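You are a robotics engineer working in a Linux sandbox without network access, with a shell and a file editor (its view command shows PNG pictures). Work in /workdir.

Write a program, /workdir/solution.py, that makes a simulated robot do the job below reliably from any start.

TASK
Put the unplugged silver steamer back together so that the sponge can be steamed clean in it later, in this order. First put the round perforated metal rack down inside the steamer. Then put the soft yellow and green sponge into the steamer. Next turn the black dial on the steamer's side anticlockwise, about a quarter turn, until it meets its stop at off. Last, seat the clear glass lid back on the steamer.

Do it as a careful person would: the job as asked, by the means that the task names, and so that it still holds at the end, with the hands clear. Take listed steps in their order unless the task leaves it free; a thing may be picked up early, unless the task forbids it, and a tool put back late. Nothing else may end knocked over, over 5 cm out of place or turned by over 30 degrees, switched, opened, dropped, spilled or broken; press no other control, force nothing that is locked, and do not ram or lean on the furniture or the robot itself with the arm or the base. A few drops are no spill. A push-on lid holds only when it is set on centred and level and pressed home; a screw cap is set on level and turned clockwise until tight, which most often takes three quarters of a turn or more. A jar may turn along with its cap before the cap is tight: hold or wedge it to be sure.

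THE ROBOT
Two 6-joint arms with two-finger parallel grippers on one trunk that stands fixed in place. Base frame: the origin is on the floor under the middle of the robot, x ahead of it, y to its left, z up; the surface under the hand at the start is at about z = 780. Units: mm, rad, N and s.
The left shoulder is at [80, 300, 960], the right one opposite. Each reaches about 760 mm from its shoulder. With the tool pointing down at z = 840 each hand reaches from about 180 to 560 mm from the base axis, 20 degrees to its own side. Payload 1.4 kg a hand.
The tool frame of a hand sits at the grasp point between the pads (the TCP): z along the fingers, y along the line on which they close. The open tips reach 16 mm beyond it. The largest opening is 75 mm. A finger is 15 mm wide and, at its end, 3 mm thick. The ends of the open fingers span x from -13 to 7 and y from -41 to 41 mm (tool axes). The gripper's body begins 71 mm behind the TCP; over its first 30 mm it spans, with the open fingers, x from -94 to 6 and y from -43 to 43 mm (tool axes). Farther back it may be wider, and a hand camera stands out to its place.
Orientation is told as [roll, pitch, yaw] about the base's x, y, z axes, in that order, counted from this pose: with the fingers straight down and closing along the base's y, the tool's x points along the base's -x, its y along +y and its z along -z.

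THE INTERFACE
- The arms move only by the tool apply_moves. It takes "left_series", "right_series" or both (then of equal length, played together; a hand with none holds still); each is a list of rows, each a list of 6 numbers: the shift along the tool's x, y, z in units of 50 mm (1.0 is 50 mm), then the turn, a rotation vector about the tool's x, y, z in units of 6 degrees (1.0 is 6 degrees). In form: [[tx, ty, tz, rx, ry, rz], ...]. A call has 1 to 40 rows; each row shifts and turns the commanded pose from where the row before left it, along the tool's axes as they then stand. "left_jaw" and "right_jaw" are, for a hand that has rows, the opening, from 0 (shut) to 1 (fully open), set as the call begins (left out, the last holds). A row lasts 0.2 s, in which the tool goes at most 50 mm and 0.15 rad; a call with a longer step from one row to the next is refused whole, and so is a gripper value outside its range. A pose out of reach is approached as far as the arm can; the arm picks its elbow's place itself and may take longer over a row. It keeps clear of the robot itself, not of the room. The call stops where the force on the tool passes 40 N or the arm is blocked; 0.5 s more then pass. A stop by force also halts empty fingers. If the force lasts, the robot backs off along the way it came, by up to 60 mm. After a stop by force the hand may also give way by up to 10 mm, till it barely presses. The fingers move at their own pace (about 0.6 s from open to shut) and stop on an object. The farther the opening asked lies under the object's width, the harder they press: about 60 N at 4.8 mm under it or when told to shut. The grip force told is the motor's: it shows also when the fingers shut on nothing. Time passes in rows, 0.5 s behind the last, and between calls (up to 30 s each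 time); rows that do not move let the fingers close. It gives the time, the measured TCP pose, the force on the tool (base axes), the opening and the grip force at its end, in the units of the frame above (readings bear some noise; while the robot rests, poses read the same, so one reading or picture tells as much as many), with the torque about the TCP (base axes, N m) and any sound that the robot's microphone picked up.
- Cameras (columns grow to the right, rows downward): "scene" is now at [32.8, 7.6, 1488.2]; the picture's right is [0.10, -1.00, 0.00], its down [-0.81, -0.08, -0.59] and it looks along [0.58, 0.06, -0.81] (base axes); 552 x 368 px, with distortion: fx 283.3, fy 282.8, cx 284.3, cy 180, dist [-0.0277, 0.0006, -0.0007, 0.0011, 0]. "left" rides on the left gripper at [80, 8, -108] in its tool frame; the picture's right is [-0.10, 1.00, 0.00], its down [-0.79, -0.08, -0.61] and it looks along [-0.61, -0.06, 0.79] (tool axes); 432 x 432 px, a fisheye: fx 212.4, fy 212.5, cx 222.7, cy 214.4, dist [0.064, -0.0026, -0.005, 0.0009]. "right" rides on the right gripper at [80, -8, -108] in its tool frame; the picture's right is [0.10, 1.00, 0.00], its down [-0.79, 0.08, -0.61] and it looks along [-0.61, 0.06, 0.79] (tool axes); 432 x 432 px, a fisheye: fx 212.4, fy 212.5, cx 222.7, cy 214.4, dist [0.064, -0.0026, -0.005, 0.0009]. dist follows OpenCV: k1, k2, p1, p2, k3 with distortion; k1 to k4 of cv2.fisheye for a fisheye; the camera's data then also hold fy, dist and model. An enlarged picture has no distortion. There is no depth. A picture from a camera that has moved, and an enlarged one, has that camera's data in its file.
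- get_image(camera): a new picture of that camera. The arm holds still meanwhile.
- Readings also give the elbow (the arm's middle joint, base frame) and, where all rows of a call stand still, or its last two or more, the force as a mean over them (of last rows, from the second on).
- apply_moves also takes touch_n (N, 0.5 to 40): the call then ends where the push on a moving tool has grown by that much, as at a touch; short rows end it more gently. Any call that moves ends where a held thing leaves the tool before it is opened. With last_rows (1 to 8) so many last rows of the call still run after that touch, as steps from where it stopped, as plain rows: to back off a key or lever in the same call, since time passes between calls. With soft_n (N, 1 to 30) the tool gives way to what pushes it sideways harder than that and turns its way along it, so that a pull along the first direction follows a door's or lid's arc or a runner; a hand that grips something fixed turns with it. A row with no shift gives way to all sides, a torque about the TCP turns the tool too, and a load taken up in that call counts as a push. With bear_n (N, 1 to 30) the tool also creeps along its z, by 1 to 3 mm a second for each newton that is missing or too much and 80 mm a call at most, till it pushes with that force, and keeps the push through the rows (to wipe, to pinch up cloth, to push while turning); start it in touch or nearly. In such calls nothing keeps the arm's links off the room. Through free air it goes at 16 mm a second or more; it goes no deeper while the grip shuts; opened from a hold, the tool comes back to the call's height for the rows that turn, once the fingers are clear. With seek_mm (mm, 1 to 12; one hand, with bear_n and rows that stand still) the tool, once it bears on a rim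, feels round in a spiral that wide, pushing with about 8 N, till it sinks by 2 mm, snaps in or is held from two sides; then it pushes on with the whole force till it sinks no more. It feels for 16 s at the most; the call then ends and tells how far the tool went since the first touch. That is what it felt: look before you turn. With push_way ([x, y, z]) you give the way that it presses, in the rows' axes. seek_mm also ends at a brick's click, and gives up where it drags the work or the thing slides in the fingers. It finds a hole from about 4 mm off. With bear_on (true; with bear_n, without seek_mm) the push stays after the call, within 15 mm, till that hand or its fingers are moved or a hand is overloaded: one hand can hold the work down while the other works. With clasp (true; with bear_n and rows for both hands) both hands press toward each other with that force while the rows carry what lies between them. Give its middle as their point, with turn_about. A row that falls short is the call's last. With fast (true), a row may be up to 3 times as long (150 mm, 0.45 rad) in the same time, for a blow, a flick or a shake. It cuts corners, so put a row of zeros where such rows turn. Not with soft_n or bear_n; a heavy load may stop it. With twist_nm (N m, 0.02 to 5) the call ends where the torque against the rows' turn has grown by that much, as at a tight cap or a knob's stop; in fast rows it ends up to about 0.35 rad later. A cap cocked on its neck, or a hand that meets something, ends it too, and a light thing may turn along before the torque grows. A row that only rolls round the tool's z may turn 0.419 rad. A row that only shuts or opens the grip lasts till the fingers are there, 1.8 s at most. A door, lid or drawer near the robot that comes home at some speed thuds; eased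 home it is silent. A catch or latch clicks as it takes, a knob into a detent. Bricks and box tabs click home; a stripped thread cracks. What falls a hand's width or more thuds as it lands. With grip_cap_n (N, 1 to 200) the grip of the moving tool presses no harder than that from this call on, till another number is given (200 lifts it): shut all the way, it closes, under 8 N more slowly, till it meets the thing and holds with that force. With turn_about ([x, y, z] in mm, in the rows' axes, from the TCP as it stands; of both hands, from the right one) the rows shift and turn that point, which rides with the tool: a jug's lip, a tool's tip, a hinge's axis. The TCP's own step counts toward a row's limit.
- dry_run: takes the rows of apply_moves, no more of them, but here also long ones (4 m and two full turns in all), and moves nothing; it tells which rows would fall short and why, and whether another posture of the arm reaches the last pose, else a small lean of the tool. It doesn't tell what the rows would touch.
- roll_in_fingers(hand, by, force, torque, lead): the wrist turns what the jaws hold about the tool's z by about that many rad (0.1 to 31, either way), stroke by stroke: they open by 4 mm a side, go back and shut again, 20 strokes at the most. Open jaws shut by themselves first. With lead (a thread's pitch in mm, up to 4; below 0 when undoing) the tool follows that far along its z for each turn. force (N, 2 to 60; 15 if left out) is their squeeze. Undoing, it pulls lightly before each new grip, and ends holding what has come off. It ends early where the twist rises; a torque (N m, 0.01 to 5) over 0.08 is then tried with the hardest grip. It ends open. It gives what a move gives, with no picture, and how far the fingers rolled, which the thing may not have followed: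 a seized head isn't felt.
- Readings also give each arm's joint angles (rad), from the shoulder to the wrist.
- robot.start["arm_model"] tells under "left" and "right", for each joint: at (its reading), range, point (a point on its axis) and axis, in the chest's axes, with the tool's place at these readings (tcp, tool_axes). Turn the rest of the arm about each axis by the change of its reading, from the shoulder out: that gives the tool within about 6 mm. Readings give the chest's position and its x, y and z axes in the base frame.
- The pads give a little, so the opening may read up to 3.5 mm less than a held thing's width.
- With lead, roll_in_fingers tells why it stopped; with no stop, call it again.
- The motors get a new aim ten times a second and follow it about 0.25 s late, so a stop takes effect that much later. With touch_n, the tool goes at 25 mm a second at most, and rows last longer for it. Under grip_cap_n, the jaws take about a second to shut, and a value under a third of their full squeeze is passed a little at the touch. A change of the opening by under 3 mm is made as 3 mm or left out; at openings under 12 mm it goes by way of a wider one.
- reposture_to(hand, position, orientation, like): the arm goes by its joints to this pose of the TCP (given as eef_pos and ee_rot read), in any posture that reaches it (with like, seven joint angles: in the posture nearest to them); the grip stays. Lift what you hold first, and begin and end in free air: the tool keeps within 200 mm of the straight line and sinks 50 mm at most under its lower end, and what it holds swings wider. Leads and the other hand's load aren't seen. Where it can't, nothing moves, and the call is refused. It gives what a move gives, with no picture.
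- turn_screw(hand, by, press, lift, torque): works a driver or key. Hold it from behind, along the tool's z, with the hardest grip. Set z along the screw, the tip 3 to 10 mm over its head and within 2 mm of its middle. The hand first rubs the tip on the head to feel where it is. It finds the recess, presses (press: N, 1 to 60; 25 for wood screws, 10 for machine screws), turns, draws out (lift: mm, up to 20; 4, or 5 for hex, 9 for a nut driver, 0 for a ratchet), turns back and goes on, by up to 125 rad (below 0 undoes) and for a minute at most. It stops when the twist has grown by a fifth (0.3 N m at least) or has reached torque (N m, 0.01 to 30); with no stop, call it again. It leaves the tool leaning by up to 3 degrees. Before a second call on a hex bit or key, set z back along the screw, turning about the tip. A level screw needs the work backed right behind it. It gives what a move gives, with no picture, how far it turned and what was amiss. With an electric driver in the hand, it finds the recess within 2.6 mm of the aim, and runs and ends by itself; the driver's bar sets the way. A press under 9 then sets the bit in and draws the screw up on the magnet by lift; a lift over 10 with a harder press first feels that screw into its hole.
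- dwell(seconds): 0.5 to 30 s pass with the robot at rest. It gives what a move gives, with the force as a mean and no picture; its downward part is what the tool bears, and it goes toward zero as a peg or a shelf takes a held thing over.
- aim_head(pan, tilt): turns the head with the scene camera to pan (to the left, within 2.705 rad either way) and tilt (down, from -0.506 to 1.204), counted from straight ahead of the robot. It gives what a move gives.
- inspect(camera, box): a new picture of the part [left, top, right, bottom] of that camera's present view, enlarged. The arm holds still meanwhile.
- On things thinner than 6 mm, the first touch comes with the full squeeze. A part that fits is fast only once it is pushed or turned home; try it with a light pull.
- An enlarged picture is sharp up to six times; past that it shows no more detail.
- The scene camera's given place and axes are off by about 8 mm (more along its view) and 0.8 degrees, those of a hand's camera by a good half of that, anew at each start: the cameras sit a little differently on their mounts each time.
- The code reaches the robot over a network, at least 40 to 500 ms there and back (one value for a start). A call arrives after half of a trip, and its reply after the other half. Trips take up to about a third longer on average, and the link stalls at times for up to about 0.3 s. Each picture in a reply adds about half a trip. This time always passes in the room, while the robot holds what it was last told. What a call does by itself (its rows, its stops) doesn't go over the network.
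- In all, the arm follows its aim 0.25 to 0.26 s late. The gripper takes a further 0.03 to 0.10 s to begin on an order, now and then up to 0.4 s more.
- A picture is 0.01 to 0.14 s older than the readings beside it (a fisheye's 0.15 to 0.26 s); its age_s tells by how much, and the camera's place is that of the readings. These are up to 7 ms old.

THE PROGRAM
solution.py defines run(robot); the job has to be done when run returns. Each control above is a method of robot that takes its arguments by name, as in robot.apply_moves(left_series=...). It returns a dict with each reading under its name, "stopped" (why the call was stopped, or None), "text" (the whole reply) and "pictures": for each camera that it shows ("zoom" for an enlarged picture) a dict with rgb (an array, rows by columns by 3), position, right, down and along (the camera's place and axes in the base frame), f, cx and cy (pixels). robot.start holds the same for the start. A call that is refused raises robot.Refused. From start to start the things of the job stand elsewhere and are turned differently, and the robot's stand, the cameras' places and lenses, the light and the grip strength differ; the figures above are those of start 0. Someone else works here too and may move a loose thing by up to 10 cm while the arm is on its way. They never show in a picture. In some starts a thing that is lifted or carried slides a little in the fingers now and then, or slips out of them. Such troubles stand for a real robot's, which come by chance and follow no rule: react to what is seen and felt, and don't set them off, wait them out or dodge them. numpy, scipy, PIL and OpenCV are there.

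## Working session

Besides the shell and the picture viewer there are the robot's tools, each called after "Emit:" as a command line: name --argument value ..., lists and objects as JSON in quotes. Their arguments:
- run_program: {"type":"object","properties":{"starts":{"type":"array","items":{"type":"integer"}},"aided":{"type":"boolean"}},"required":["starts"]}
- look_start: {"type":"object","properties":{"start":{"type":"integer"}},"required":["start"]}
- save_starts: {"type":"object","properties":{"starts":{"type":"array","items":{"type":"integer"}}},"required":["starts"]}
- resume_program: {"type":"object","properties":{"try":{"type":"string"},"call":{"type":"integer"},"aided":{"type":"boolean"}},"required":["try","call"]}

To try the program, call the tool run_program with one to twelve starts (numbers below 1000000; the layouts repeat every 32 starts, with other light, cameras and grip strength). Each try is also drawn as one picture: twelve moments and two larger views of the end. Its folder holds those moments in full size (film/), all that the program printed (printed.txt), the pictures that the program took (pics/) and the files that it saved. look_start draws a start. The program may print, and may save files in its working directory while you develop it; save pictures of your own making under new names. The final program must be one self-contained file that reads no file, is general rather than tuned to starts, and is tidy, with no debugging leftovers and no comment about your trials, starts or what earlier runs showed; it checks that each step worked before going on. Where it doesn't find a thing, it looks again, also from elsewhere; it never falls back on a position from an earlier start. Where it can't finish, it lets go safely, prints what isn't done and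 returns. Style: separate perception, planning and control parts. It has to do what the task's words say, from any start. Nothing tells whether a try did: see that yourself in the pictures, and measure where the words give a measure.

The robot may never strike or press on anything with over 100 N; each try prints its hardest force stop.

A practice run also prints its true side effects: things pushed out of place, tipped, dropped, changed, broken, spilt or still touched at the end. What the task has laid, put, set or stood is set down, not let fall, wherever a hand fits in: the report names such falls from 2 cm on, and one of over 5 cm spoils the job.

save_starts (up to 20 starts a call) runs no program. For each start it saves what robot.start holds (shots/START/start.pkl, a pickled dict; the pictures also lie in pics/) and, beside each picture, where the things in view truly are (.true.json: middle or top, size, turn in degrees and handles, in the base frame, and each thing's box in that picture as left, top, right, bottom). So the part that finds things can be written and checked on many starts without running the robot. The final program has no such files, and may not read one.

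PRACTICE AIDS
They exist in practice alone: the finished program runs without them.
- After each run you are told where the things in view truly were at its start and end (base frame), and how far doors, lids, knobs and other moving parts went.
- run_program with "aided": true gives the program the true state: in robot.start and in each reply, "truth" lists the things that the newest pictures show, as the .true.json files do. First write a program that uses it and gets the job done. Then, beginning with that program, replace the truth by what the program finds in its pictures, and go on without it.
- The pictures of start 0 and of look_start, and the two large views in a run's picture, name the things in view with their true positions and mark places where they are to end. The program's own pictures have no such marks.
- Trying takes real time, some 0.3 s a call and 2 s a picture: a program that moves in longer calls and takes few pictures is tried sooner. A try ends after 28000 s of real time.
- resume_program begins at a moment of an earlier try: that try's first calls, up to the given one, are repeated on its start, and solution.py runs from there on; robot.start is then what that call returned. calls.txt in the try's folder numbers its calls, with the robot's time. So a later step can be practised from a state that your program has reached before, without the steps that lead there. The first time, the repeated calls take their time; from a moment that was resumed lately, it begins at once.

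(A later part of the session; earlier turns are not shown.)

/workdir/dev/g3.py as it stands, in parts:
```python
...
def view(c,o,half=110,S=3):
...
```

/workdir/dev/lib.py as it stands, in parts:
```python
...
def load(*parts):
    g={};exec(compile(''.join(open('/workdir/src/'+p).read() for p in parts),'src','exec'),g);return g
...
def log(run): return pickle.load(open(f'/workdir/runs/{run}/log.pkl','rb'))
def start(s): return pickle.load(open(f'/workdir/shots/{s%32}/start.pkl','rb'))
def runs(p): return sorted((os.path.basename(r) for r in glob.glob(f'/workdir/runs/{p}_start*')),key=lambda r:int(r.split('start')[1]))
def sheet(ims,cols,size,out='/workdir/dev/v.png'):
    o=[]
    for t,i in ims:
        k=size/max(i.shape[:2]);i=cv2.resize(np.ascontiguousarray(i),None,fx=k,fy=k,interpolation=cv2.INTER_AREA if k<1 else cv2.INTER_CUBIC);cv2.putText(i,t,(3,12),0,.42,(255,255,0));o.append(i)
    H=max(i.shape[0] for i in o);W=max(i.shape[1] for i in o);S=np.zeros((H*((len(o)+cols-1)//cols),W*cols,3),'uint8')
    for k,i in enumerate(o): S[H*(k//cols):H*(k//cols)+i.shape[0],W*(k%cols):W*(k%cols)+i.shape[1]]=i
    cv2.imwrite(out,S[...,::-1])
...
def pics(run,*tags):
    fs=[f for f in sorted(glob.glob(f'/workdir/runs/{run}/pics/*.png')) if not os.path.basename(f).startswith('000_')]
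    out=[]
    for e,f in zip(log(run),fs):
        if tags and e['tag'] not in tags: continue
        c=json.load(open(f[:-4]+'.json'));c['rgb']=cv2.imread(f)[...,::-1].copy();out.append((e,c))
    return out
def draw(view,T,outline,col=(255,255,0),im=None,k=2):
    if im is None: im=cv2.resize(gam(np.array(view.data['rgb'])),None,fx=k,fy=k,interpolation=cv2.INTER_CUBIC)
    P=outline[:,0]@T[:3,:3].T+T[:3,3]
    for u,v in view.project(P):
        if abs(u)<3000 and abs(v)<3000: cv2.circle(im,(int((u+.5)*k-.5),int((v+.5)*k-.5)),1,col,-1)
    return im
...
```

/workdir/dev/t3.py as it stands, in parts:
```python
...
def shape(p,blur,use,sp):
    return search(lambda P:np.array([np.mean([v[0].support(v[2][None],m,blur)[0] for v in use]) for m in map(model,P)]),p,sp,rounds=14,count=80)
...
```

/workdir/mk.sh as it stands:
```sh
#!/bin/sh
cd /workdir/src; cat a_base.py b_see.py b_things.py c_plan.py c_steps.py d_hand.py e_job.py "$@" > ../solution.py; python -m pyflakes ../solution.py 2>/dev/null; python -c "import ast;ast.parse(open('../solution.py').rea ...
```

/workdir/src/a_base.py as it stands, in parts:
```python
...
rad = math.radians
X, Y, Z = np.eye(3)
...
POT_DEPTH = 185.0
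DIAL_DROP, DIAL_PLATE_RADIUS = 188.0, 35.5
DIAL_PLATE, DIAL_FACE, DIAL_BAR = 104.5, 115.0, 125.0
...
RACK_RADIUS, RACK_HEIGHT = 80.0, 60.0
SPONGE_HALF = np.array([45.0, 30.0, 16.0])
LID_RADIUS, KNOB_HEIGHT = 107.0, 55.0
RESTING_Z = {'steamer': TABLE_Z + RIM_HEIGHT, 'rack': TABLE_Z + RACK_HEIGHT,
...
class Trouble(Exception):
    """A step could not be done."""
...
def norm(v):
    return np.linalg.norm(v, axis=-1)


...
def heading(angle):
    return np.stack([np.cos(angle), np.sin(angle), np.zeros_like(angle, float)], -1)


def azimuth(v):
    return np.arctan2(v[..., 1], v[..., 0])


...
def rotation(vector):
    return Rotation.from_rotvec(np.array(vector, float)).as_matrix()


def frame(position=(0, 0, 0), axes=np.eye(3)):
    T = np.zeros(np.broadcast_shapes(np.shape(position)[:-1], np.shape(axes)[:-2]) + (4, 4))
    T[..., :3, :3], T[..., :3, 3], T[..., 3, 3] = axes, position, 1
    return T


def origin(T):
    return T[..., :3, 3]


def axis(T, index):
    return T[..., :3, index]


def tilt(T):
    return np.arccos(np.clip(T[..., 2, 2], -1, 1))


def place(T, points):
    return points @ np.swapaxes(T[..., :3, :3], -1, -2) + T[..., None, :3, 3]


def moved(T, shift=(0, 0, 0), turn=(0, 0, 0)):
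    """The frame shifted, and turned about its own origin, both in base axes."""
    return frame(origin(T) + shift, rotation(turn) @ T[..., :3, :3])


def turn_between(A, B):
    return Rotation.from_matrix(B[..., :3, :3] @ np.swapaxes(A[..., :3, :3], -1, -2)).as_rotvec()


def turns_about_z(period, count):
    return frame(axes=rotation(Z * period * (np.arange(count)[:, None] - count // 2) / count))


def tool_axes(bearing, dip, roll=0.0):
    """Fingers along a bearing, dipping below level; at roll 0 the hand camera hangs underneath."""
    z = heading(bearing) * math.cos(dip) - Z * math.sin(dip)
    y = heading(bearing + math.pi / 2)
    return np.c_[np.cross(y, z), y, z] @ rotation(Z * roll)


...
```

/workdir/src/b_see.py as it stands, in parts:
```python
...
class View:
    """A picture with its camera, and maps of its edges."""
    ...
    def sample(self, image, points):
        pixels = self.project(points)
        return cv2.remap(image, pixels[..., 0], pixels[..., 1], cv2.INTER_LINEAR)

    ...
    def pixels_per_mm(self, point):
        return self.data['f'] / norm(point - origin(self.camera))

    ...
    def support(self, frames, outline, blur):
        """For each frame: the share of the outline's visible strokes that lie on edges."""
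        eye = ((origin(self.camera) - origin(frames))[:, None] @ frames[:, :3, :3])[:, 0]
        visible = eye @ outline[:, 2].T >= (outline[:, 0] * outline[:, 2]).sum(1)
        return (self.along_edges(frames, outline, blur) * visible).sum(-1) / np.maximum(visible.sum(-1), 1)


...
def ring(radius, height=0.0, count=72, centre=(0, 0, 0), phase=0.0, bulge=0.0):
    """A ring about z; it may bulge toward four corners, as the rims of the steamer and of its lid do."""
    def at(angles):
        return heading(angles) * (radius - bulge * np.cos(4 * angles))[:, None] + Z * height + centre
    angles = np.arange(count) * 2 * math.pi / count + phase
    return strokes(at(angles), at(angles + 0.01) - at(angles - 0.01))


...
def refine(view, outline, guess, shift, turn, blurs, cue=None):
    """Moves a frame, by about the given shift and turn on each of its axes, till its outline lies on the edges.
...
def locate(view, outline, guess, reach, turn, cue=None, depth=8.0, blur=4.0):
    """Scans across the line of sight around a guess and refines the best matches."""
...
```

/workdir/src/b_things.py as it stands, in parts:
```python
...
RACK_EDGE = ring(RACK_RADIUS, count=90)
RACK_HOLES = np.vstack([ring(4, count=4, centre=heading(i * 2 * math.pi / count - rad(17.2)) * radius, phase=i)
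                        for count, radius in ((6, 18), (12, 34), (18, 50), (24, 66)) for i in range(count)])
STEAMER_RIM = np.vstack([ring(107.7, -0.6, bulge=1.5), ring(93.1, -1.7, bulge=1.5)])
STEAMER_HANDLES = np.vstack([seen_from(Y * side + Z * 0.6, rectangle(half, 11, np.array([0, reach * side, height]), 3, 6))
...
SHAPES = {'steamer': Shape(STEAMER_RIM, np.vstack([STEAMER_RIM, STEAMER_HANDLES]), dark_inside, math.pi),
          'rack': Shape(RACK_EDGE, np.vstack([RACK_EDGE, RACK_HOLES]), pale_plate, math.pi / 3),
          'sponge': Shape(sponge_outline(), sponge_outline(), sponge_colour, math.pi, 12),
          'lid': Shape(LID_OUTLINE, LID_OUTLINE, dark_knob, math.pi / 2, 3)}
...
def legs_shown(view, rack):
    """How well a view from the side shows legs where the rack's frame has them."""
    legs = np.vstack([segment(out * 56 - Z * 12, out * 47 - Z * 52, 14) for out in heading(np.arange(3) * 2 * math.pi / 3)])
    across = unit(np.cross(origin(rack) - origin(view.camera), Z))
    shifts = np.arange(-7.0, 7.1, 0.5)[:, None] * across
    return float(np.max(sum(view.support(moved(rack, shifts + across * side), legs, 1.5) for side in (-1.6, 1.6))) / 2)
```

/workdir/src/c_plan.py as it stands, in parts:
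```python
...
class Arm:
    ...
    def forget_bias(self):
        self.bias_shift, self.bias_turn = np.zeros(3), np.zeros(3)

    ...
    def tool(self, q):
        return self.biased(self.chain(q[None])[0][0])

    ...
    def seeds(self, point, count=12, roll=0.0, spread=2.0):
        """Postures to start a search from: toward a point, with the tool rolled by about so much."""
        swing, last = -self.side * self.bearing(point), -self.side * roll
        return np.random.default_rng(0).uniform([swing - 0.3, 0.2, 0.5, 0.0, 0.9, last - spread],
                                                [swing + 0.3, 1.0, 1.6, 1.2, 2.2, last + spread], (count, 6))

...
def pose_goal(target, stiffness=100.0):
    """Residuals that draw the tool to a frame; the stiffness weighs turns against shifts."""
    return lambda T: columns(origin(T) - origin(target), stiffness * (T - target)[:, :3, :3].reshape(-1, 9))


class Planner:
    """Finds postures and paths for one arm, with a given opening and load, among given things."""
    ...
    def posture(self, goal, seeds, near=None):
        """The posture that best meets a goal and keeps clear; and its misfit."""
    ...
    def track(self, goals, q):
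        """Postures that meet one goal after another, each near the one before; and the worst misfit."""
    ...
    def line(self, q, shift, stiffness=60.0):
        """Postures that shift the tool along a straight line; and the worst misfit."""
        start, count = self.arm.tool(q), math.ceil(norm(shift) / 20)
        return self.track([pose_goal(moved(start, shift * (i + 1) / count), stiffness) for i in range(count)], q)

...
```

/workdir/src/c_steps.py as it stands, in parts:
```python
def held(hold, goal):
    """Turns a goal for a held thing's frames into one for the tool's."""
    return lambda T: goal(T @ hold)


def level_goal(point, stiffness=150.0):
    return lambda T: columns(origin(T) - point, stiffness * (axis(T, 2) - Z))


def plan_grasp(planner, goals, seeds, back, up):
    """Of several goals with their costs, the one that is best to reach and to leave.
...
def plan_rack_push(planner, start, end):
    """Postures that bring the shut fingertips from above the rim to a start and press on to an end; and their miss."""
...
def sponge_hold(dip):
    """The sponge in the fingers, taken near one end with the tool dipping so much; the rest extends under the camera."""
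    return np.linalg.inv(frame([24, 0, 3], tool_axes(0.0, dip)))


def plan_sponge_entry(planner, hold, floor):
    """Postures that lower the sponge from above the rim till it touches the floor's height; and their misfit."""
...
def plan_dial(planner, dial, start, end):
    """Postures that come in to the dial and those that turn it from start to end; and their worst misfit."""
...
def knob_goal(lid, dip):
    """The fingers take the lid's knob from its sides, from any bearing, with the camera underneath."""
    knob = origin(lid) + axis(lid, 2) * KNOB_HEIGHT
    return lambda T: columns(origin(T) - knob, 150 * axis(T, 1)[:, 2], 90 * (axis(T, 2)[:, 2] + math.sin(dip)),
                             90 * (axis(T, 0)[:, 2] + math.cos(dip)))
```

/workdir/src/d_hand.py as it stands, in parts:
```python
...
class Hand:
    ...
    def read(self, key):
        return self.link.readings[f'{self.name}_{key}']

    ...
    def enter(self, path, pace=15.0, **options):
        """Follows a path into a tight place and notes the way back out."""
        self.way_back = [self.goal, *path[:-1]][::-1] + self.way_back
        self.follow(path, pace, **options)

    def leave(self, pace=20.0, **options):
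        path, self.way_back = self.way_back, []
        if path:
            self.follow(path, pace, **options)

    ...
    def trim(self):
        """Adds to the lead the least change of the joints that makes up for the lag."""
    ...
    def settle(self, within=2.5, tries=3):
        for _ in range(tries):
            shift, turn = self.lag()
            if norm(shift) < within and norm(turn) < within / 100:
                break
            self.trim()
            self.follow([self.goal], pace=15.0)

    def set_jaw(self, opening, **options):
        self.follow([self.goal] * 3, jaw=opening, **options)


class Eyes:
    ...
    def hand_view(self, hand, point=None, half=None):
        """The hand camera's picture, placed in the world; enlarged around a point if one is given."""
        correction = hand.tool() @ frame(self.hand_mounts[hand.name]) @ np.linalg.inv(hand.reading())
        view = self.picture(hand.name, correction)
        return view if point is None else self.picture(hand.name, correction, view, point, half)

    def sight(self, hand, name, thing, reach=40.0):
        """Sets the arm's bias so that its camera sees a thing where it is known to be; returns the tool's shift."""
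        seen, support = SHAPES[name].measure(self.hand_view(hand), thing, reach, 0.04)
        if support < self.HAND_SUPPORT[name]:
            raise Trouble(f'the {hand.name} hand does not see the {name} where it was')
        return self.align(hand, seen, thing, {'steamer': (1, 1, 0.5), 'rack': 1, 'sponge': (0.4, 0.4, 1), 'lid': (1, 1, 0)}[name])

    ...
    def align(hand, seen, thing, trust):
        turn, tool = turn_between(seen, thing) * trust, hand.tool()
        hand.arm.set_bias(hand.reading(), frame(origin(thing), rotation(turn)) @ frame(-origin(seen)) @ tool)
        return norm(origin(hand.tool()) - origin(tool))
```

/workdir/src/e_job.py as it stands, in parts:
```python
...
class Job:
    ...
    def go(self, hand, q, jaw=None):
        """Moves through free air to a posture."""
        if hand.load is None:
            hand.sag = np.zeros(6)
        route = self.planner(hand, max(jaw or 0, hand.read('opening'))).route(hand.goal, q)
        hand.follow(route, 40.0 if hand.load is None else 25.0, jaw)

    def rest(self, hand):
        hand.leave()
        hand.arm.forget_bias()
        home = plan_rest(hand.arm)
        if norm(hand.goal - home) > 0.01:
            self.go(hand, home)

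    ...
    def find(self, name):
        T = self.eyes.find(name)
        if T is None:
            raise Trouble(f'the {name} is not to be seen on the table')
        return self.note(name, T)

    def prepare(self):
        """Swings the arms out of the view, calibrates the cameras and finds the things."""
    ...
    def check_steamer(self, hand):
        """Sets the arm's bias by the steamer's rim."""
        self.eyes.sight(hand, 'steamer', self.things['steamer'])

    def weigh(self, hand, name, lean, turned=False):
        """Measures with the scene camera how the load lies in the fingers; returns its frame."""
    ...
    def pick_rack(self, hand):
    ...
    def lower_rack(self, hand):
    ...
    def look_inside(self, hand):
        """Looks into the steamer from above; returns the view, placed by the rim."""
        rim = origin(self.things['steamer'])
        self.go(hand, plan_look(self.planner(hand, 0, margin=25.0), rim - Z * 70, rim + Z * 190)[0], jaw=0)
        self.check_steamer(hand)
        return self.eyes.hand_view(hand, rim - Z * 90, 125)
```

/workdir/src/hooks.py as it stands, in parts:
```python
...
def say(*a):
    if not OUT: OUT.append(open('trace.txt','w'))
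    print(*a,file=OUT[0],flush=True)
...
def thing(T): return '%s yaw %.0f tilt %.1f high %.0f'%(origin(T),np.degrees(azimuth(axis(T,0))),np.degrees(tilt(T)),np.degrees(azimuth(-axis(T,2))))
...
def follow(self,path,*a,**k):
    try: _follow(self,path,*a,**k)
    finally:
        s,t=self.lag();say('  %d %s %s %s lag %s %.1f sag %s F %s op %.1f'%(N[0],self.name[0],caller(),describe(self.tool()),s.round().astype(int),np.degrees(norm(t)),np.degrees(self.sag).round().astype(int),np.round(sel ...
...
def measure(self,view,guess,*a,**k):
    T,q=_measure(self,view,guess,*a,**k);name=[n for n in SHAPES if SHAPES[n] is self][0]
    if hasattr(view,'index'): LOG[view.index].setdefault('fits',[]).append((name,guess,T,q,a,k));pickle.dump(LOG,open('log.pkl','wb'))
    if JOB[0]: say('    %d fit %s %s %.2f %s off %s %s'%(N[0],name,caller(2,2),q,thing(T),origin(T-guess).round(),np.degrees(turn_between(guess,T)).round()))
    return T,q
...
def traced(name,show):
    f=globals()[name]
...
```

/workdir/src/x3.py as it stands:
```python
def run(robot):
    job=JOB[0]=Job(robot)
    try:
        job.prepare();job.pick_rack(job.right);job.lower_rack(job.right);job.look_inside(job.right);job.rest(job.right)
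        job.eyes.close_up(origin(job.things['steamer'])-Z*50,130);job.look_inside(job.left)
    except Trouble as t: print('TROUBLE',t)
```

View /workdir/dev/v.png

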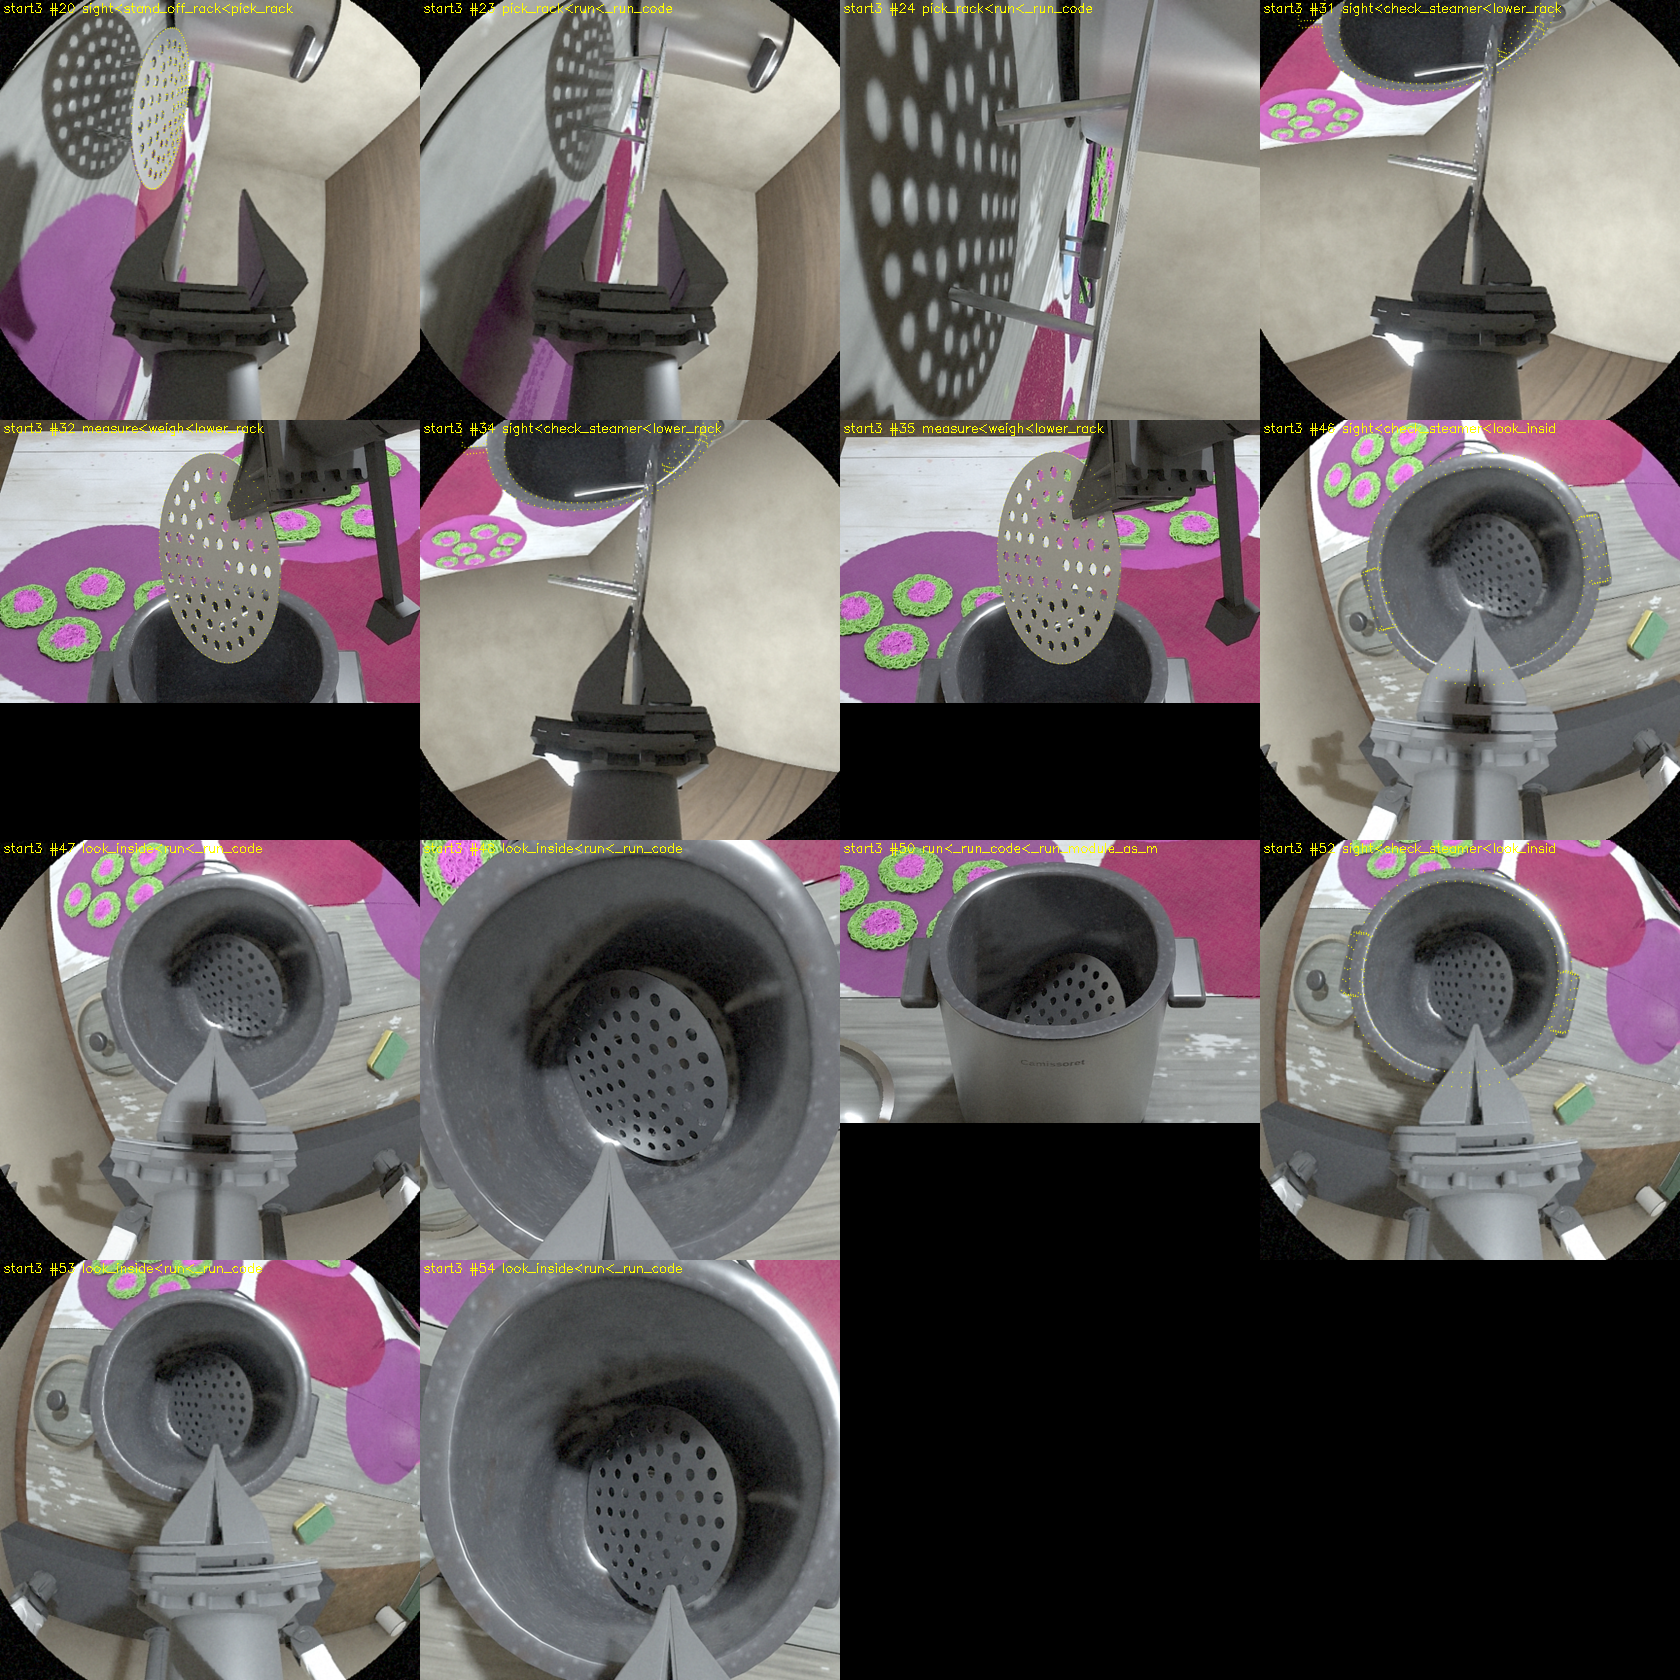

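```bash
cd /workdir/src; python - <<'E'
s=open('b_things.py').read()
s=s.replace('''RACK_HOLES = np.vstack([ring(4, count=4, centre=heading(i * 2 * math.pi / count - rad(17.2)) * radius, phase=i)
                        for count, radius in ((6, 18), (12, 34), (18, 50), (24, 66)) for i in range(count)])
''','''HOLE_CENTRES = np.vstack([heading(np.arange(count) * 2 * math.pi / count - rad(17.2)) * radius
                          for count, radius in ((6, 18), (12, 34), (18, 50), (24, 66))])
RACK_HOLES = np.vstack([ring(4, count=4, centre=centre, phase=i) for i, centre in enumerate(HOLE_CENTRES)])
''')
s=s.replace("for side in (-1.6, 1.6))) / 2)","for side in (-2.2, 2.2))) / 2)")
s+='''

def rack_inside(view, steamer):
    """The rack's frame in the steamer, at any lean that it can rest at, found by its holes; and its support."""
    middle = origin(steamer) - Z * (POT_DEPTH - RACK_HEIGHT - 2)
    scale, shade = view.pixels_per_mm(middle), np.log(view.brightness + 0.02)
    spots = np.tanh(12 * (cv2.GaussianBlur(shade, (0, 0), 5.5 * scale) - cv2.GaussianBlur(shade, (0, 0), 2.4 * scale)))

    def on_holes(view, frames):
        return view.sample(spots, place(frames, HOLE_CENTRES)).mean(-1)

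    leans = [heading(way) * lean for lean in np.radians(np.arange(0, 57, 7))
             for way in np.linspace(0, 2 * math.pi, 1 + int(45 * lean), endpoint=False)]
    span = np.arange(-21, 22, 3.5)
    shifts = np.array([[x, y, 0] for x in span for y in span])
    starts = []
    for lean in leans:
        near = shifts[norm(shifts) < 9 + 18 * norm(lean)]
        frames = (frame(middle + near, rotation(lean))[:, None] @ turns_about_z(math.pi / 3, 15)).reshape(-1, 4, 4)
        scores = on_holes(view, frames)
        starts.append((scores.max(), frames[np.argmax(scores)]))
    starts.sort(key=lambda start: -start[0])
    fits = [refine(view, SHAPES['rack'].fine, T, [2, 2, 6], [0.06, 0.06, 0.04], (2.5, 1.6, 1.2), on_holes) for _, T in starts[:8]]
    return max(fits, key=lambda fit: fit[1])
'''
open('b_things.py','w').write(s)
E
cd ../dev; cat > t9.py <<'E'
from lib import *
import time
globals().update(load('a_base.py','b_see.py','b_things.py','c_plan.py','c_steps.py','d_hand.py','hooks.py'))
o=[]
for r in runs(sys.argv[1]):
    tr={}
    for e,c in pics(r):
        tr.update(e['truth'])
        if e['tag'].startswith('look_inside') and e['control']=='inspect':
            v=View(c);v.camera=e['camera'];t=time.time();T,q=rack_inside(v,e['things']['steamer'])
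            print(r[4:],e['n'],'%.2f'%q,thing(T),'| rel',origin(T)-axis(T,2)*30-origin(e['things']['steamer']),'true',np.array(tr['rack']['centre'])-tr['steamer']['centre']-Z*120,tr['rack']['tilt'],'%.1fs'%(time.time()-t))
            o.append((r[4:],draw(v,T,SHAPES['rack'].fine)))
sheet(o,4,430)
E
python t9.py 013; cd ..; ./mk.sh hooks.py x3.py
```

```text
start3 48 0.69 [500.2  -4.2 893.9] yaw 1 tilt 45.7 high -67 | rel [  11.8  -27.6 -147. ] true [  12.  -26. -147.] 45 3.3s
start3 54 0.63 [497.9  -2.1 892.9] yaw 2 tilt 43.2 high -67 | rel [   9.2  -24.7 -149. ] true [  12.  -26. -147.] 45 3.1s
```

```bash
cd /workdir/src; python - <<'E'
s=open('b_things.py').read()
s+='''

def dial_plate(view, dial, reach):
    """The dial's frame near a guess, found by the round plate behind it; and its support."""
    ahead = frame(Z * DIAL_PLATE)
    T, support = locate(view, ring(DIAL_PLATE_RADIUS, count=60), dial @ ahead, reach, [0.04, 0.04, 0])
    return T @ np.linalg.inv(ahead), support
'''
open('b_things.py','w').write(s)
s=open('c_steps.py').read()
s=s.replace("frame([24, 0, 3]","frame([24, 0, 6]")
s+='''

def plan_lid_seat(planner, hold):
    """The posture that holds the lid level and home on the rim; and its misfit."""
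    home = origin(planner.things['steamer']) - Z * LID_SKIRT
    return planner.posture(held(hold, level_goal(home)), planner.arm.seeds(home, 6, 0.0, 0.4))
'''
s=s.replace("def plan_lid_seat(planner, hold):","def plan_lid_seat(planner, hold, lift):").replace("- Z * LID_SKIRT\n","+ Z * (lift - LID_SKIRT)\n").replace("holds the lid level and home on the rim","holds the lid level, so far above its seat")
open('c_steps.py','w').write(s)
s=open('a_base.py').read()
s=s.replace("LID_RADIUS, KNOB_HEIGHT = 107.0, 55.0","LID_RADIUS, LID_SKIRT, KNOB_HEIGHT = 107.0, 12.0, 55.0")
open('a_base.py','w').write(s)
E
cat >> e_job.py <<'E'

    def find_rack_inside(self, hand, before=None):
        """The rack's frame in the steamer, its x along the leg that stands highest."""
        T, support = rack_inside(self.look_inside(hand), self.things['steamer'])
        if support < 0.3:
            raise Trouble('the rack is not to be seen in the steamer')
        frames = T @ turns_about_z(2 * math.pi, 6)
        if before is not None and tilt(T) < rad(35):
            frames = frames[np.argmax(axis(frames, 0) @ axis(before, 0))] @ turns_about_z(2 * math.pi, 3)
        return frames[np.argmax(axis(frames, 0)[:, 2])]

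    def plan_press(self, hand, rack):
        """The way to press the rack's raised leg down, as near over that leg as the hand gets; and its miss."""
        plate = origin(self.things['steamer']) - Z * (POT_DEPTH - RACK_HEIGHT)
        for out in (48, 56, 65):
            path, miss = plan_rack_push(self.planner(hand, 0), origin(rack) + axis(rack, 0) * out,
                                        plate + heading(azimuth(axis(rack, 0))) * out)
            if miss < 2:
                break
        return path, miss

    def level_rack(self):
        """Presses the leaning rack down onto its feet with the shut fingers; returns its frame."""
        hand = self.left
        rack = self.find_rack_inside(hand)
        for attempt in range(4):
            if tilt(rack) < rad(4):
                break
            other = self.right if hand is self.left else self.left
            if self.plan_press(other, rack)[1] < self.plan_press(hand, rack)[1] - 4:
                self.rest(hand)
                hand, rack = other, self.find_rack_inside(other, rack)
            self.go(hand, self.plan_press(hand, rack)[0][0], jaw=0)
            self.check_steamer(hand)
            path = self.plan_press(hand, rack)[0]
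            hand.enter(path[:5], 20.0)
            hand.trim()
            hand.enter(path[5:], 8.0)
            for _ in range(1 + attempt):
                hand.trim()
                hand.follow(self.planner(hand, 0, 'steamer').line(hand.goal, -Z * 3, 10.0)[0], 6.0)
            hand.sag = np.zeros(6)
            hand.leave()
            rack = self.find_rack_inside(hand, rack)
        self.rest(hand)
        return rack

    # ------------------------------------------------------------ the sponge

    def pick_sponge(self, hand):
        sponge = self.find('sponge')
        floor = origin(self.things['steamer'])[2] - POT_DEPTH + RACK_HEIGHT
        choices = []
        for hold in (sponge_hold(rad(dip)) for dip in (70, 82, 94, 106)):
            inside = Planner(hand.arm, {'steamer': self.things['steamer']}, 68, ('sponge', hold))
            cost = 2 * plan_sponge_entry(inside, hold, floor)[1]
            choices += [(end, hold, cost) for end in sponge @ turns_about_z(2 * math.pi, 2)]
        choices.sort(key=lambda choice: choice[2])
        goals = [(pose_goal(end @ np.linalg.inv(hold)), cost) for end, hold, cost in choices]
        planner = self.planner(hand, 75, 'sponge')
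        index, _, ready = plan_grasp(planner, goals, hand.arm.seeds(origin(sponge), 8), 0, 80)
        sponge, hold, _ = choices[index]
        grasp = sponge @ np.linalg.inv(hold)
        self.go(hand, ready, jaw=75)
        self.eyes.sight(hand, 'sponge', sponge)
        hand.enter(planner.track([pose_goal(moved(grasp, Z * lift)) for lift in (60, 35)], hand.goal)[0], 20.0)
        hand.settle()
        self.eyes.sight(hand, 'sponge', sponge, 15.0)
        hand.follow(planner.track([pose_goal(moved(grasp, Z * 33))], hand.goal)[0], 10.0)
        hand.settle()
        hand.enter(planner.track([pose_goal(moved(grasp, Z * lift)) for lift in (15, 0)], hand.goal)[0], 10.0)
        hand.settle(3.0, 1)
        hand.set_jaw(0, grip_cap_n=15)
        hand.leave(15.0)
        if not 12 < hand.read('opening') < 67:
            raise Trouble('the fingers missed the sponge')
        hand.load = 'sponge', hold
        del self.things['sponge']

    def lower_sponge(self, hand):
        floor = origin(self.things['steamer'])[2] - POT_DEPTH + RACK_HEIGHT + 5
        hand.arm.forget_bias()
        self.go(hand, plan_sponge_entry(self.planner(hand, 68), hand.load[1], floor)[0][0])
        hand.settle(4.0)
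        self.check_steamer(hand)
        T, support = SHAPES['sponge'].measure(self.eyes.hand_view(hand), hand.tool() @ hand.load[1], 15.0, 0.12, 5.0)
        path = plan_sponge_entry(self.planner(hand, 68), hand.load[1], floor)[0]
        for part in (path[:3], path[3:6], path[6:]):
            hand.trim()
            hand.enter(part, 15.0)
        hand.settle(3.0, 1)
        hand.load = None
        hand.set_jaw(68)
        hand.leave(15.0)

    # ------------------------------------------------------------ the dial

    def turn_dial(self):
        dial = self.things['dial']
        plans = {hand: plan_dial(self.planner(hand, 20, 'dial'), dial, 0.0, rad(100)) for hand in (self.right, self.left)}
        hand = min(plans, key=lambda hand: plans[hand][2] + 3 * (hand is self.left))
        planner = self.planner(hand, 20, 'dial')
        entry, turning, misfit = plans[hand]
        self.go(hand, planner.line(entry[0], Z * 50 + axis(dial, 2) * 15)[0][-1], jaw=26)
        for reach in (40.0, 12.0):
            hand.settle()
            seen, support = dial_plate(self.eyes.hand_view(hand, place(dial, Z[None] * DIAL_PLATE)[0], 40 + reach), dial, reach)
            say('    dial %.2f' % support, origin(seen @ frame(Z * 105)) - origin(dial @ frame(Z * 105)), np.degrees(turn_between(dial, seen)))
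            self.eyes.align(hand, seen @ frame(Z * DIAL_PLATE), dial @ frame(Z * DIAL_PLATE), 0.5)
            entry, turning, misfit = plan_dial(planner, dial, 0.0, rad(100))
            hand.enter(entry[:1] if reach > 20 else entry[1:2])
        hand.settle()
        hand.enter(entry[2:], 8.0)
        hand.settle(2.5, 2)
        self.eyes.hand_view(hand, place(dial, Z[None] * DIAL_FACE)[0], 40)
        hand.set_jaw(0, grip_cap_n=30)
        for part in (turning[1:4], turning[4:8], turning[8:]):
            hand.follow(part, 20.0)
        hand.follow(turning[-2:-1], 20.0)
        hand.set_jaw(26)
        hand.way_back = []
        hand.follow(planner.line(hand.goal, axis(dial, 2) * 30 + Z * 8)[0], 15.0)
        self.eyes.hand_view(hand, place(dial, Z[None] * DIAL_FACE)[0], 50)
        hand.follow(planner.line(hand.goal, axis(dial, 2) * 15 + Z * 50)[0], 20.0)
        self.eyes.hand_view(hand, place(dial, Z[None] * DIAL_FACE)[0], 50)
        self.rest(hand)

    # ------------------------------------------------------------ the lid

    def pick_lid(self, hand):
        lid = self.find('lid')
        goals = []
        for dip in np.radians([25, 32, 39, 46, 53]):
            hold = np.linalg.inv(frame(Z * KNOB_HEIGHT, tool_axes(0.0, dip)))
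            seat = plan_lid_seat(Planner(hand.arm, {'steamer': self.things['steamer']}, 45), hold, 90)[1]
            goals.append((knob_goal(lid, dip), 2 * seat + 10 * abs(dip - rad(36))))
        planner = self.planner(hand, 70, 'lid')
        index, grasp, ready = plan_grasp(planner, goals, hand.arm.seeds(origin(lid), 8, 0.0, 0.5), 55, 20)
        self.go(hand, ready, jaw=70)
        hand.settle()
        self.eyes.sight(hand, 'lid', lid)
        grasp = planner.posture(goals[index][0], hand.goal, near=hand.goal)[0]
        approach = planner.line(grasp, Z * 10 - 45 * axis(hand.arm.tool(grasp), 2))[0][::-1] + [grasp]
        hand.enter(approach[:1])
        hand.settle()
        self.eyes.sight(hand, 'lid', lid, 12.0)
        grasp = planner.posture(goals[index][0], hand.goal, near=hand.goal)[0]
        hand.enter(planner.line(grasp, Z * 10 - 45 * axis(hand.arm.tool(grasp), 2))[0][::-1] + [grasp])
        hand.settle()
        hand.set_jaw(0, grip_cap_n=200)
        if not 30 < hand.read('opening') < 50:
            raise Trouble("the fingers missed the lid's knob")
        hand.load, hand.way_back = ('lid', np.linalg.inv(hand.tool()) @ lid), []
        del self.things['lid']
        for _ in range(2):
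            hand.follow(Planner(hand.arm, {}, 45).line(hand.goal, Z * 50)[0], 15.0)
            hand.trim()
        hand.settle(6.0, 2)

    def seat_lid(self, hand):
        hand.arm.forget_bias()
        self.go(hand, plan_lid_seat(self.planner(hand), hand.load[1], 70)[0])
        for lift in (40, 25, 25):
            hand.settle(3.0)
            self.weigh(hand, 'lid', 0.08, turned=True)
            hand.follow([plan_lid_seat(self.planner(hand), hand.load[1], lift)[0]], 10.0)
        hand.settle(2.0)
        self.weigh(hand, 'lid', 0.03)
        free, home = Planner(hand.arm, {}, 45), origin(self.things['steamer']) - Z * LID_SKIRT
        hand.follow(free.track([held(hand.load[1], level_goal(home + Z * lift)) for lift in (12, 0)], hand.goal)[0], 6.0)
        self.weigh(hand, 'lid', 0.03)
        for share in (0.5, 0):
            hand.sag = hand.sag * share
            hand.follow([hand.goal], 8.0)
        self.weigh(hand, 'lid', 0.03)
        hand.load = None
        hand.set_jaw(70)
        self.things['lid'] = frame(home)
        hand.follow(free.line(hand.goal, Z * 25 - 60 * axis(hand.tool(), 2))[0], 15.0)
        self.rest(hand)
        self.eyes.measure('lid', frame(home), turned=True)
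E
cat >> hooks.py <<'E'
traced('rack_inside',lambda r,v,S:'%.2f %s rel %s'%(r[1],thing(r[0]),origin(r[0])-30*axis(r[0],2)-origin(S)))
E
cat > x3.py <<'E'
def run(robot):
    job=JOB[0]=Job(robot);job.prepare()
    def A(): job.pick_rack(job.right);job.lower_rack(job.right);job.rest(job.right);job.level_rack()
    def B(): job.pick_sponge(job.right);job.lower_sponge(job.right);job.look_inside(job.right);job.rest(job.right)
    def C(): job.turn_dial()
    def D(): job.pick_lid(job.left);job.seat_lid(job.left)
    for k,f in zip('ABCD',(A,B,C,D)):
        say('=====',k)
        try: f()
        except Trouble as t:
            print('TROUBLE',k,t);say('TROUBLE',t)
            for h in(job.left,job.right):
                try: h.load=None;h.set_jaw(60);job.rest(h)
                except Trouble as t: print('stuck',t);return
E
../mk.sh hooks.py x3.py
```

```text
(no output)
```

Emit:
run_program --starts '[3]' --aided true

```text
start 3: the program ran to its end; ended at 247 s after 99 calls; force stops 0; side effects: none; picture: runs/014_start3/film.png
truly, at the start (base frame, mm): steaming rack middle [512.0, -278.0, 810.0], turned -6.0 degrees; food steamer middle [503.0, 0.0, 900.0], turned -90.0 degrees; sponge middle [310.0, -330.0, 796.0]; food steamer heat dial middle [388.0, 0.0, 832.0], turned to 120.0 degrees (shut 210.0, open 0.0); food steamer lid middle [479.0, 284.0, 811.0], turned -105.0 degrees; net mat middle [647.0, -542.0, 782.0], its own corners [[798.0, -680.0, 783.0], [801.0, -407.0, 781.0], [512.0, -389.0, 781.0], [493.0, -677.0, 782.0]], 100% lying open; raw flower cracker middle [778.0, 220.0, 786.0]; raw flower cracker middle [759.0, 128.0, 786.0]; food steamer cord middle [715.0, 27.0, 793.0]; net mat middle [713.0, -600.0,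 784.0], its own corners [[866.0, -735.0, 783.0], [848.0, -448.0, 782.0], [574.0, -452.0, 782.0], [566.0, -738.0, 785.0]], 100% lying open
truly, at the end (base frame, mm): steaming rack middle [505.0, -2.0, 865.0], turned 40.0 degrees; food steamer middle [503.0, 0.0, 900.0], turned -90.0 degrees; sponge middle [497.0, -6.0, 911.0]; food steamer heat dial middle [388.0, 0.0, 832.0], turned to 120.0 degrees (shut 210.0, open 0.0); food steamer lid middle [479.0, 284.0, 811.0], turned -105.0 degrees; food steamer cord middle [715.0, 27.0, 793.0]
truly, parts that move: food steamer heat dial turns from 210 (shut) to 0 (open) degrees: 120 at the start, 120 to 120 on the way, 120 at the end
TROUBLE C the right arm fell short: out of reach
stuck the right arm fell short: out of reach
```

```bash
cd /workdir; sed -n '/^  4[3-4] /,$p' runs/014_start3/trace.txt | cut -c1-260
```

```text
  43 r lower_rack<A [509  -4 967][65 56 36] lag [-1 -2 -8] 1.7 sag [ 0  0 -1  0  0  0] F [10  3  6] op 2.5
      TRUE rack c [520.0, -23.0, 896.0] y 33.0 t 66
  44 r set_jaw<lower_rack [509  -6 961][65 57 37] lag [-1 -1 -1] 0.6 sag [ 0  0 -1  0  0  0] F [-4 -2 -1] op 14.5
  45 r set_jaw<lower_rack [507  -2 962][66 57 37] lag [ 1 -5 -3] 1.2 sag [ 0  0 -1  0  0  0] F [-3 -1  0] op 28.3
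      TRUE rack c [517.0, -25.0, 873.0] y 36.0 t 46
  46 r leave<lower_rack [ 483  -21 1191][46 33 23] lag [ 2  1 -7] 1.1 sag [ 0  0 -1  0  0  0] F [6 2 5] op 28.3
  47 r go<rest [ 233 -626 1007][-62  60   0] lag [ 1 -1  3] 0.3 sag [0 0 0 0 0 0] F [0 0 0] op 28.3
  48 l go<look_inside [ 455   -6 1070][  3  64 162] lag [ 1  1 -3] 0.5 sag [0 0 0 0 0 0] F [-7 10 -6] op 0.0
    49 fit steamer sight<check_steamer 0.47 [ 505.8   15.8 1016.3] yaw -177 tilt 0.9 high -105 off [10. 13. -4.] [-1.  0.  3.]
    rack_inside 0.63 [498.6  -3.1 893.5] yaw 5 tilt 44.1 high -64 rel [  12.   -24.5 -148. ]
    plan_rack_push 5 [515 -42 914][ 30  77 -75]
    plan_rack_push 0 [520 -48 910][ 18  80 -94]
    plan_rack_push 50 [516 -33 958][-71  64  48]
    plan_rack_push 40 [522 -39 949][-86  64  64]
    plan_rack_push 5 [522 -53 914][-20  73 -99]
  52 l go<rest [ 233  628 1009][62 60  1] lag [ 1 -2  1] 0.4 sag [0 0 0 0 0 0] F [2 3 2] op 0.0
  53 r go<look_inside [ 458   11 1064][  -3   64 -163] lag [-2 -1  3] 0.3 sag [0 0 0 0 0 0] F [5 5 4] op 0.0
    54 fit steamer sight<check_steamer 0.49 [ 504.2   -7.4 1021.1] yaw 179 tilt 4.4 high 99 off [  8. -10.   1.] [ 4.  1. -1.]
    rack_inside 0.69 [500.5  -7.4 894.3] yaw 4 tilt 48.2 high -66 rel [  13.8  -30.5 -145.7]
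    plan_rack_push 1 [514 -41 910][  9  77 -96]
  57 r go<level_rack [ 499  -19 1076][ 26  58 -81] lag [ 0 -2  2] 0.2 sag [0 0 0 0 0 0] F [-3 -2 -3] op 0.0
    58 fit steamer sight<check_steamer 0.54 [ 496.5    3.5 1016.4] yaw 178 tilt 3.1 high -98 off [ 1.  1. -4.] [-3.  0. -2.]
    plan_rack_push 5 [513 -42 915][ 18  75 -81]
    plan_rack_push 0 [517 -47 909][  -8   74 -104]
  59 r level_rack<A [510 -40 965][  2  70 -93] lag [ 2 -1  0] 0.3 sag [0 0 0 0 0 0] F [-1  0  0] op 0.0
      TRUE rack c [504.0, -2.0, 865.0] y 41.0 t 0
  60 r level_rack<A [518 -45 909][  -6   74 -102] lag [-1 -2  0] 1.0 sag [0 0 0 0 0 0] F [-7 -4  0] op 0.0
      TRUE rack c [505.0, -2.0, 865.0] y 41.0 t 0
  61 r level_rack<A [517 -46 909][  -7   74 -102] lag [-1 -1 -3] 0.6 sag [0 0 0 0 0 0] F [-7 -4  0] op 0.0
      TRUE rack c [505.0, -2.0, 865.0] y 40.0 t 0
  62 r leave<level_rack [ 497  -24 1074][ 31  57 -76] lag [1 0 7] 0.7 sag [0 0 0 0 0 0] F [6 5 5] op 0.0
  63 r go<look_inside [ 454    8 1060][  -4   64 -163] lag [2 2 6] 1.1 sag [0 0 0 0 0 0] F [-4 -5 -3] op 0.0
    64 fit steamer sight<check_steamer 0.54 [ 496.1    7.  1022.9] yaw 180 tilt 2.0 high -84 off [0. 4. 3.] [-2. -0. -1.]
    rack_inside 0.92 [498.2   3.5 893.4] yaw -3 tilt 3.2 high 104 rel [   2.     2.4 -156.5]
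  67 r go<rest [ 233 -627 1008][-62  60   0] lag [1 0 2] 0.4 sag [0 0 0 0 0 0] F [ 5 -5  2] op 0.0
===== B
    69 fit sponge measure<find 0.94 [ 304.2 -327.6  795.1] yaw -42 tilt 0.5 high 154 off [-2.  2. -1.] [0. 0. 3.]
    plan_sponge_entry 12 [472.8 -55.6 918.8] yaw 62 tilt 11.8 high -89
    plan_sponge_entry 9 [474.  -14.8 935.4] yaw 32 tilt 29.3 high 23
    plan_sponge_entry 5 [476.4  -8.  928.7] yaw 24 tilt 28.8 high 26
    plan_sponge_entry 6 [481.   -7.7 933. ] yaw 30 tilt 38.1 high 31
  70 r go<pick_sponge [ 320 -342  880][ 139   86 -178] lag [ 2 -1  2] 0.6 sag [0 0 0 0 0 0] F [ 1 -1  1] op 74.8
    71 fit sponge sight<pick_sponge 0.70 [ 310.2 -329.6  791.7] yaw -44 tilt 2.3 high -79 off [ 6. -2. -4.] [-2. -0. -2.]
  72 r pick_sponge<B [ 320 -343  835][ 142   86 -176] lag [ 2 -1  3] 0.3 sag [0 0 0 0 0 0] F [ 0 -1  2] op 74.8
  73 r settle<pick_sponge [ 321 -343  837][ 141   86 -176] lag [2 0 1] 0.4 sag [ 0  0 -1  0  0  0] F [-1  0  0] op 74.8
    74 fit sponge sight<pick_sponge 0.63 [ 305.2 -329.5  797.5] yaw -42 tilt 0.9 high -34 off [ 1. -2.  2.] [-1. -1. -0.]
  75 r pick_sponge<B [ 322 -344  834][ 141   86 -177] lag [0 1 1] 0.3 sag [ 0  0 -1  0  0  0] F [1 1 2] op 74.8
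  76 r pick_sponge<B [ 322 -345  802][137  86 179] lag [0 1 0] 0.5 sag [ 0  0 -1  0  0  0] F [0 1 2] op 74.8
      TRUE sponge c [308.0, -330.0, 797.0]
  77 r set_jaw<pick_sponge [ 321 -344  800][ 141   86 -177] lag [1 1 2] 0.4 sag [ 0  0 -1  0  0  0] F [-2  1  2] op 35.4
      TRUE sponge c [302.0, -328.0, 880.0]
  78 r leave<pick_sponge [ 316 -341  885][133  85 172] lag [ 0  0 -1] 0.2 sag [ 0  0 -1  0  0  0] F [ 0 -2 -3] op 35.4
    plan_sponge_entry 5 [482.6  -6.1 935.2] yaw 30 tilt 32.8 high 30
      TRUE sponge c [473.0, -13.0, 1096.0]
  79 r go<lower_sponge [ 486   -6 1116][32 46  2] lag [2 2 0] 0.3 sag [ 0  0 -1  0  0  0] F [4 3 3] op 35.4
    80 fit steamer sight<check_steamer 0.43 [ 500.     0.1 1019.6] yaw 179 tilt 2.7 high 117 off [ 4. -3. -0.] [ 2.  1. -1.]
      TRUE sponge c [473.0, -13.0, 1093.0]
    81 fit sponge lower_sponge<B 0.52 [ 465.    -7.8 1092.4] yaw 35 tilt 47.7 high 31 off [-5. -2. -2.] [-1. -1.  2.]
    plan_sponge_entry 5 [483.8  -7.7 935.2] yaw 37 tilt 32.8 high 37
      TRUE sponge c [486.0, -14.0, 1048.0]
  82 r lower_sponge<B [ 495    0 1066][37 52  0] lag [-3 -2  9] 0.7 sag [ 0  0 -1  0  0  0] F [7 6 4] op 35.4
      TRUE sponge c [484.0, -15.0, 1008.0]
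  83 r lower_sponge<B [ 494    1 1026][37 56  0] lag [  1   0 -11] 1.3 sag [ 0 -1 -1  1  0  0] F [-7 -4 -4] op 35.4
      TRUE sponge c [487.0, -15.0, 936.0]
  84 r lower_sponge<B [498   3 951][37 61  0] lag [0 0 2] 0.3 sag [ 0  0 -1  0  0  0] F [-9 -6 -2] op 35.4
      TRUE sponge c [497.0, -6.0, 911.0]
  85 r set_jaw<lower_sponge [497   3 950][37 61  0] lag [0 0 3] 0.3 sag [ 0  0 -1  0  0  0] F [-4 -3 -1] op 68.3
  86 r leave<lower_sponge [ 484    3 1112][29 47 -2] lag [-1 -1  4] 0.4 sag [ 0  0 -1  0  0  0] F [4 3 4] op 68.3
  87 r go<look_inside [ 455   10 1063][  -5   65 -164] lag [1 0 5] 0.7 sag [0 0 0 0 0 0] F [4 6 4] op 0.0
    88 fit steamer sight<check_steamer 0.53 [ 499.2    1.9 1021.4] yaw 179 tilt 2.6 high -101 off [ 3. -1.  1.] [-3.  0. -1.]
  91 r go<rest [ 233 -625 1008][-62  60   0] lag [ 1 -2  2] 0.3 sag [0 0 0 0 0 0] F [ 1 -4  3] op 0.0
===== C
    plan_dial 13
    plan_dial 14
   !! 93 None [('the right forearm leant on something, up to 9 N', '')]
  93 r go<turn_dial [337   2 884][-12   3 -89] lag [ 2 -1  1] 0.4 sag [0 0 0 0 0 0] F [-2  1  5] op 26.0
    dial 0.76 [ 7.6  3.9 -1.7] [-0.   0.4  1.8]
    plan_dial 14
   !! 96 None [('right hand out of reach, approached as far as the arm can', "row 1 (row 1: the arm would meet the robot's body; short by 9.0 mm and 0.0 rad)"), ('the right forearm leant on something, up to 12 N', '')]
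  96 r turn_dial<C [329   0 887][-13   2 -89] lag [0 0 0] 0.1 sag [0 0 0 0 0 0] F [-1  0  2] op 26.0
TROUBLE the right arm fell short: out of reach
   !! 97 None [('the right forearm leant on something, up to 5 N', '')]
  97 l set_jaw<run [ 233  628 1010][62 60  0] lag [ 1 -1  0] 0.2 sag [0 0 0 0 0 0] F [1 1 0] op 59.8
   !! 98 None [('the right forearm leant on something, up to 6 N', '')]
  98 r set_jaw<run [329   1 889][-13   2 -89] lag [ 0 -1 -3] 0.5 sag [0 0 0 0 0 0] F [-2  0  3] op 60.0
   !! 99 None [('right hand out of reach, approached as far as the arm can', "row 1 (row 1: the arm would meet the robot's body; short by 6.0 mm and 0.017 rad)"), ('the right forearm leant on something, up to 6 N', '')]
  99 r leave<rest [329   1 889][-13   2 -89] lag [0 0 0] 0.2 sag [0 0 0 0 0 0] F [-2 -1  4] op 60.0
```

```bash
cd /workdir; ls runs/014_start3/film | tail -4; python - <<'E'
import cv2
a=cv2.imread('runs/014_start3/film.png');print(a.shape)
h=a.shape[0];cv2.imwrite('dev/v.png',a[int(h*.42):])
E
```

```text
08_149s.png
09_171s.png
10_207s.png
11_247s.png
(1000, 1280, 3)
```

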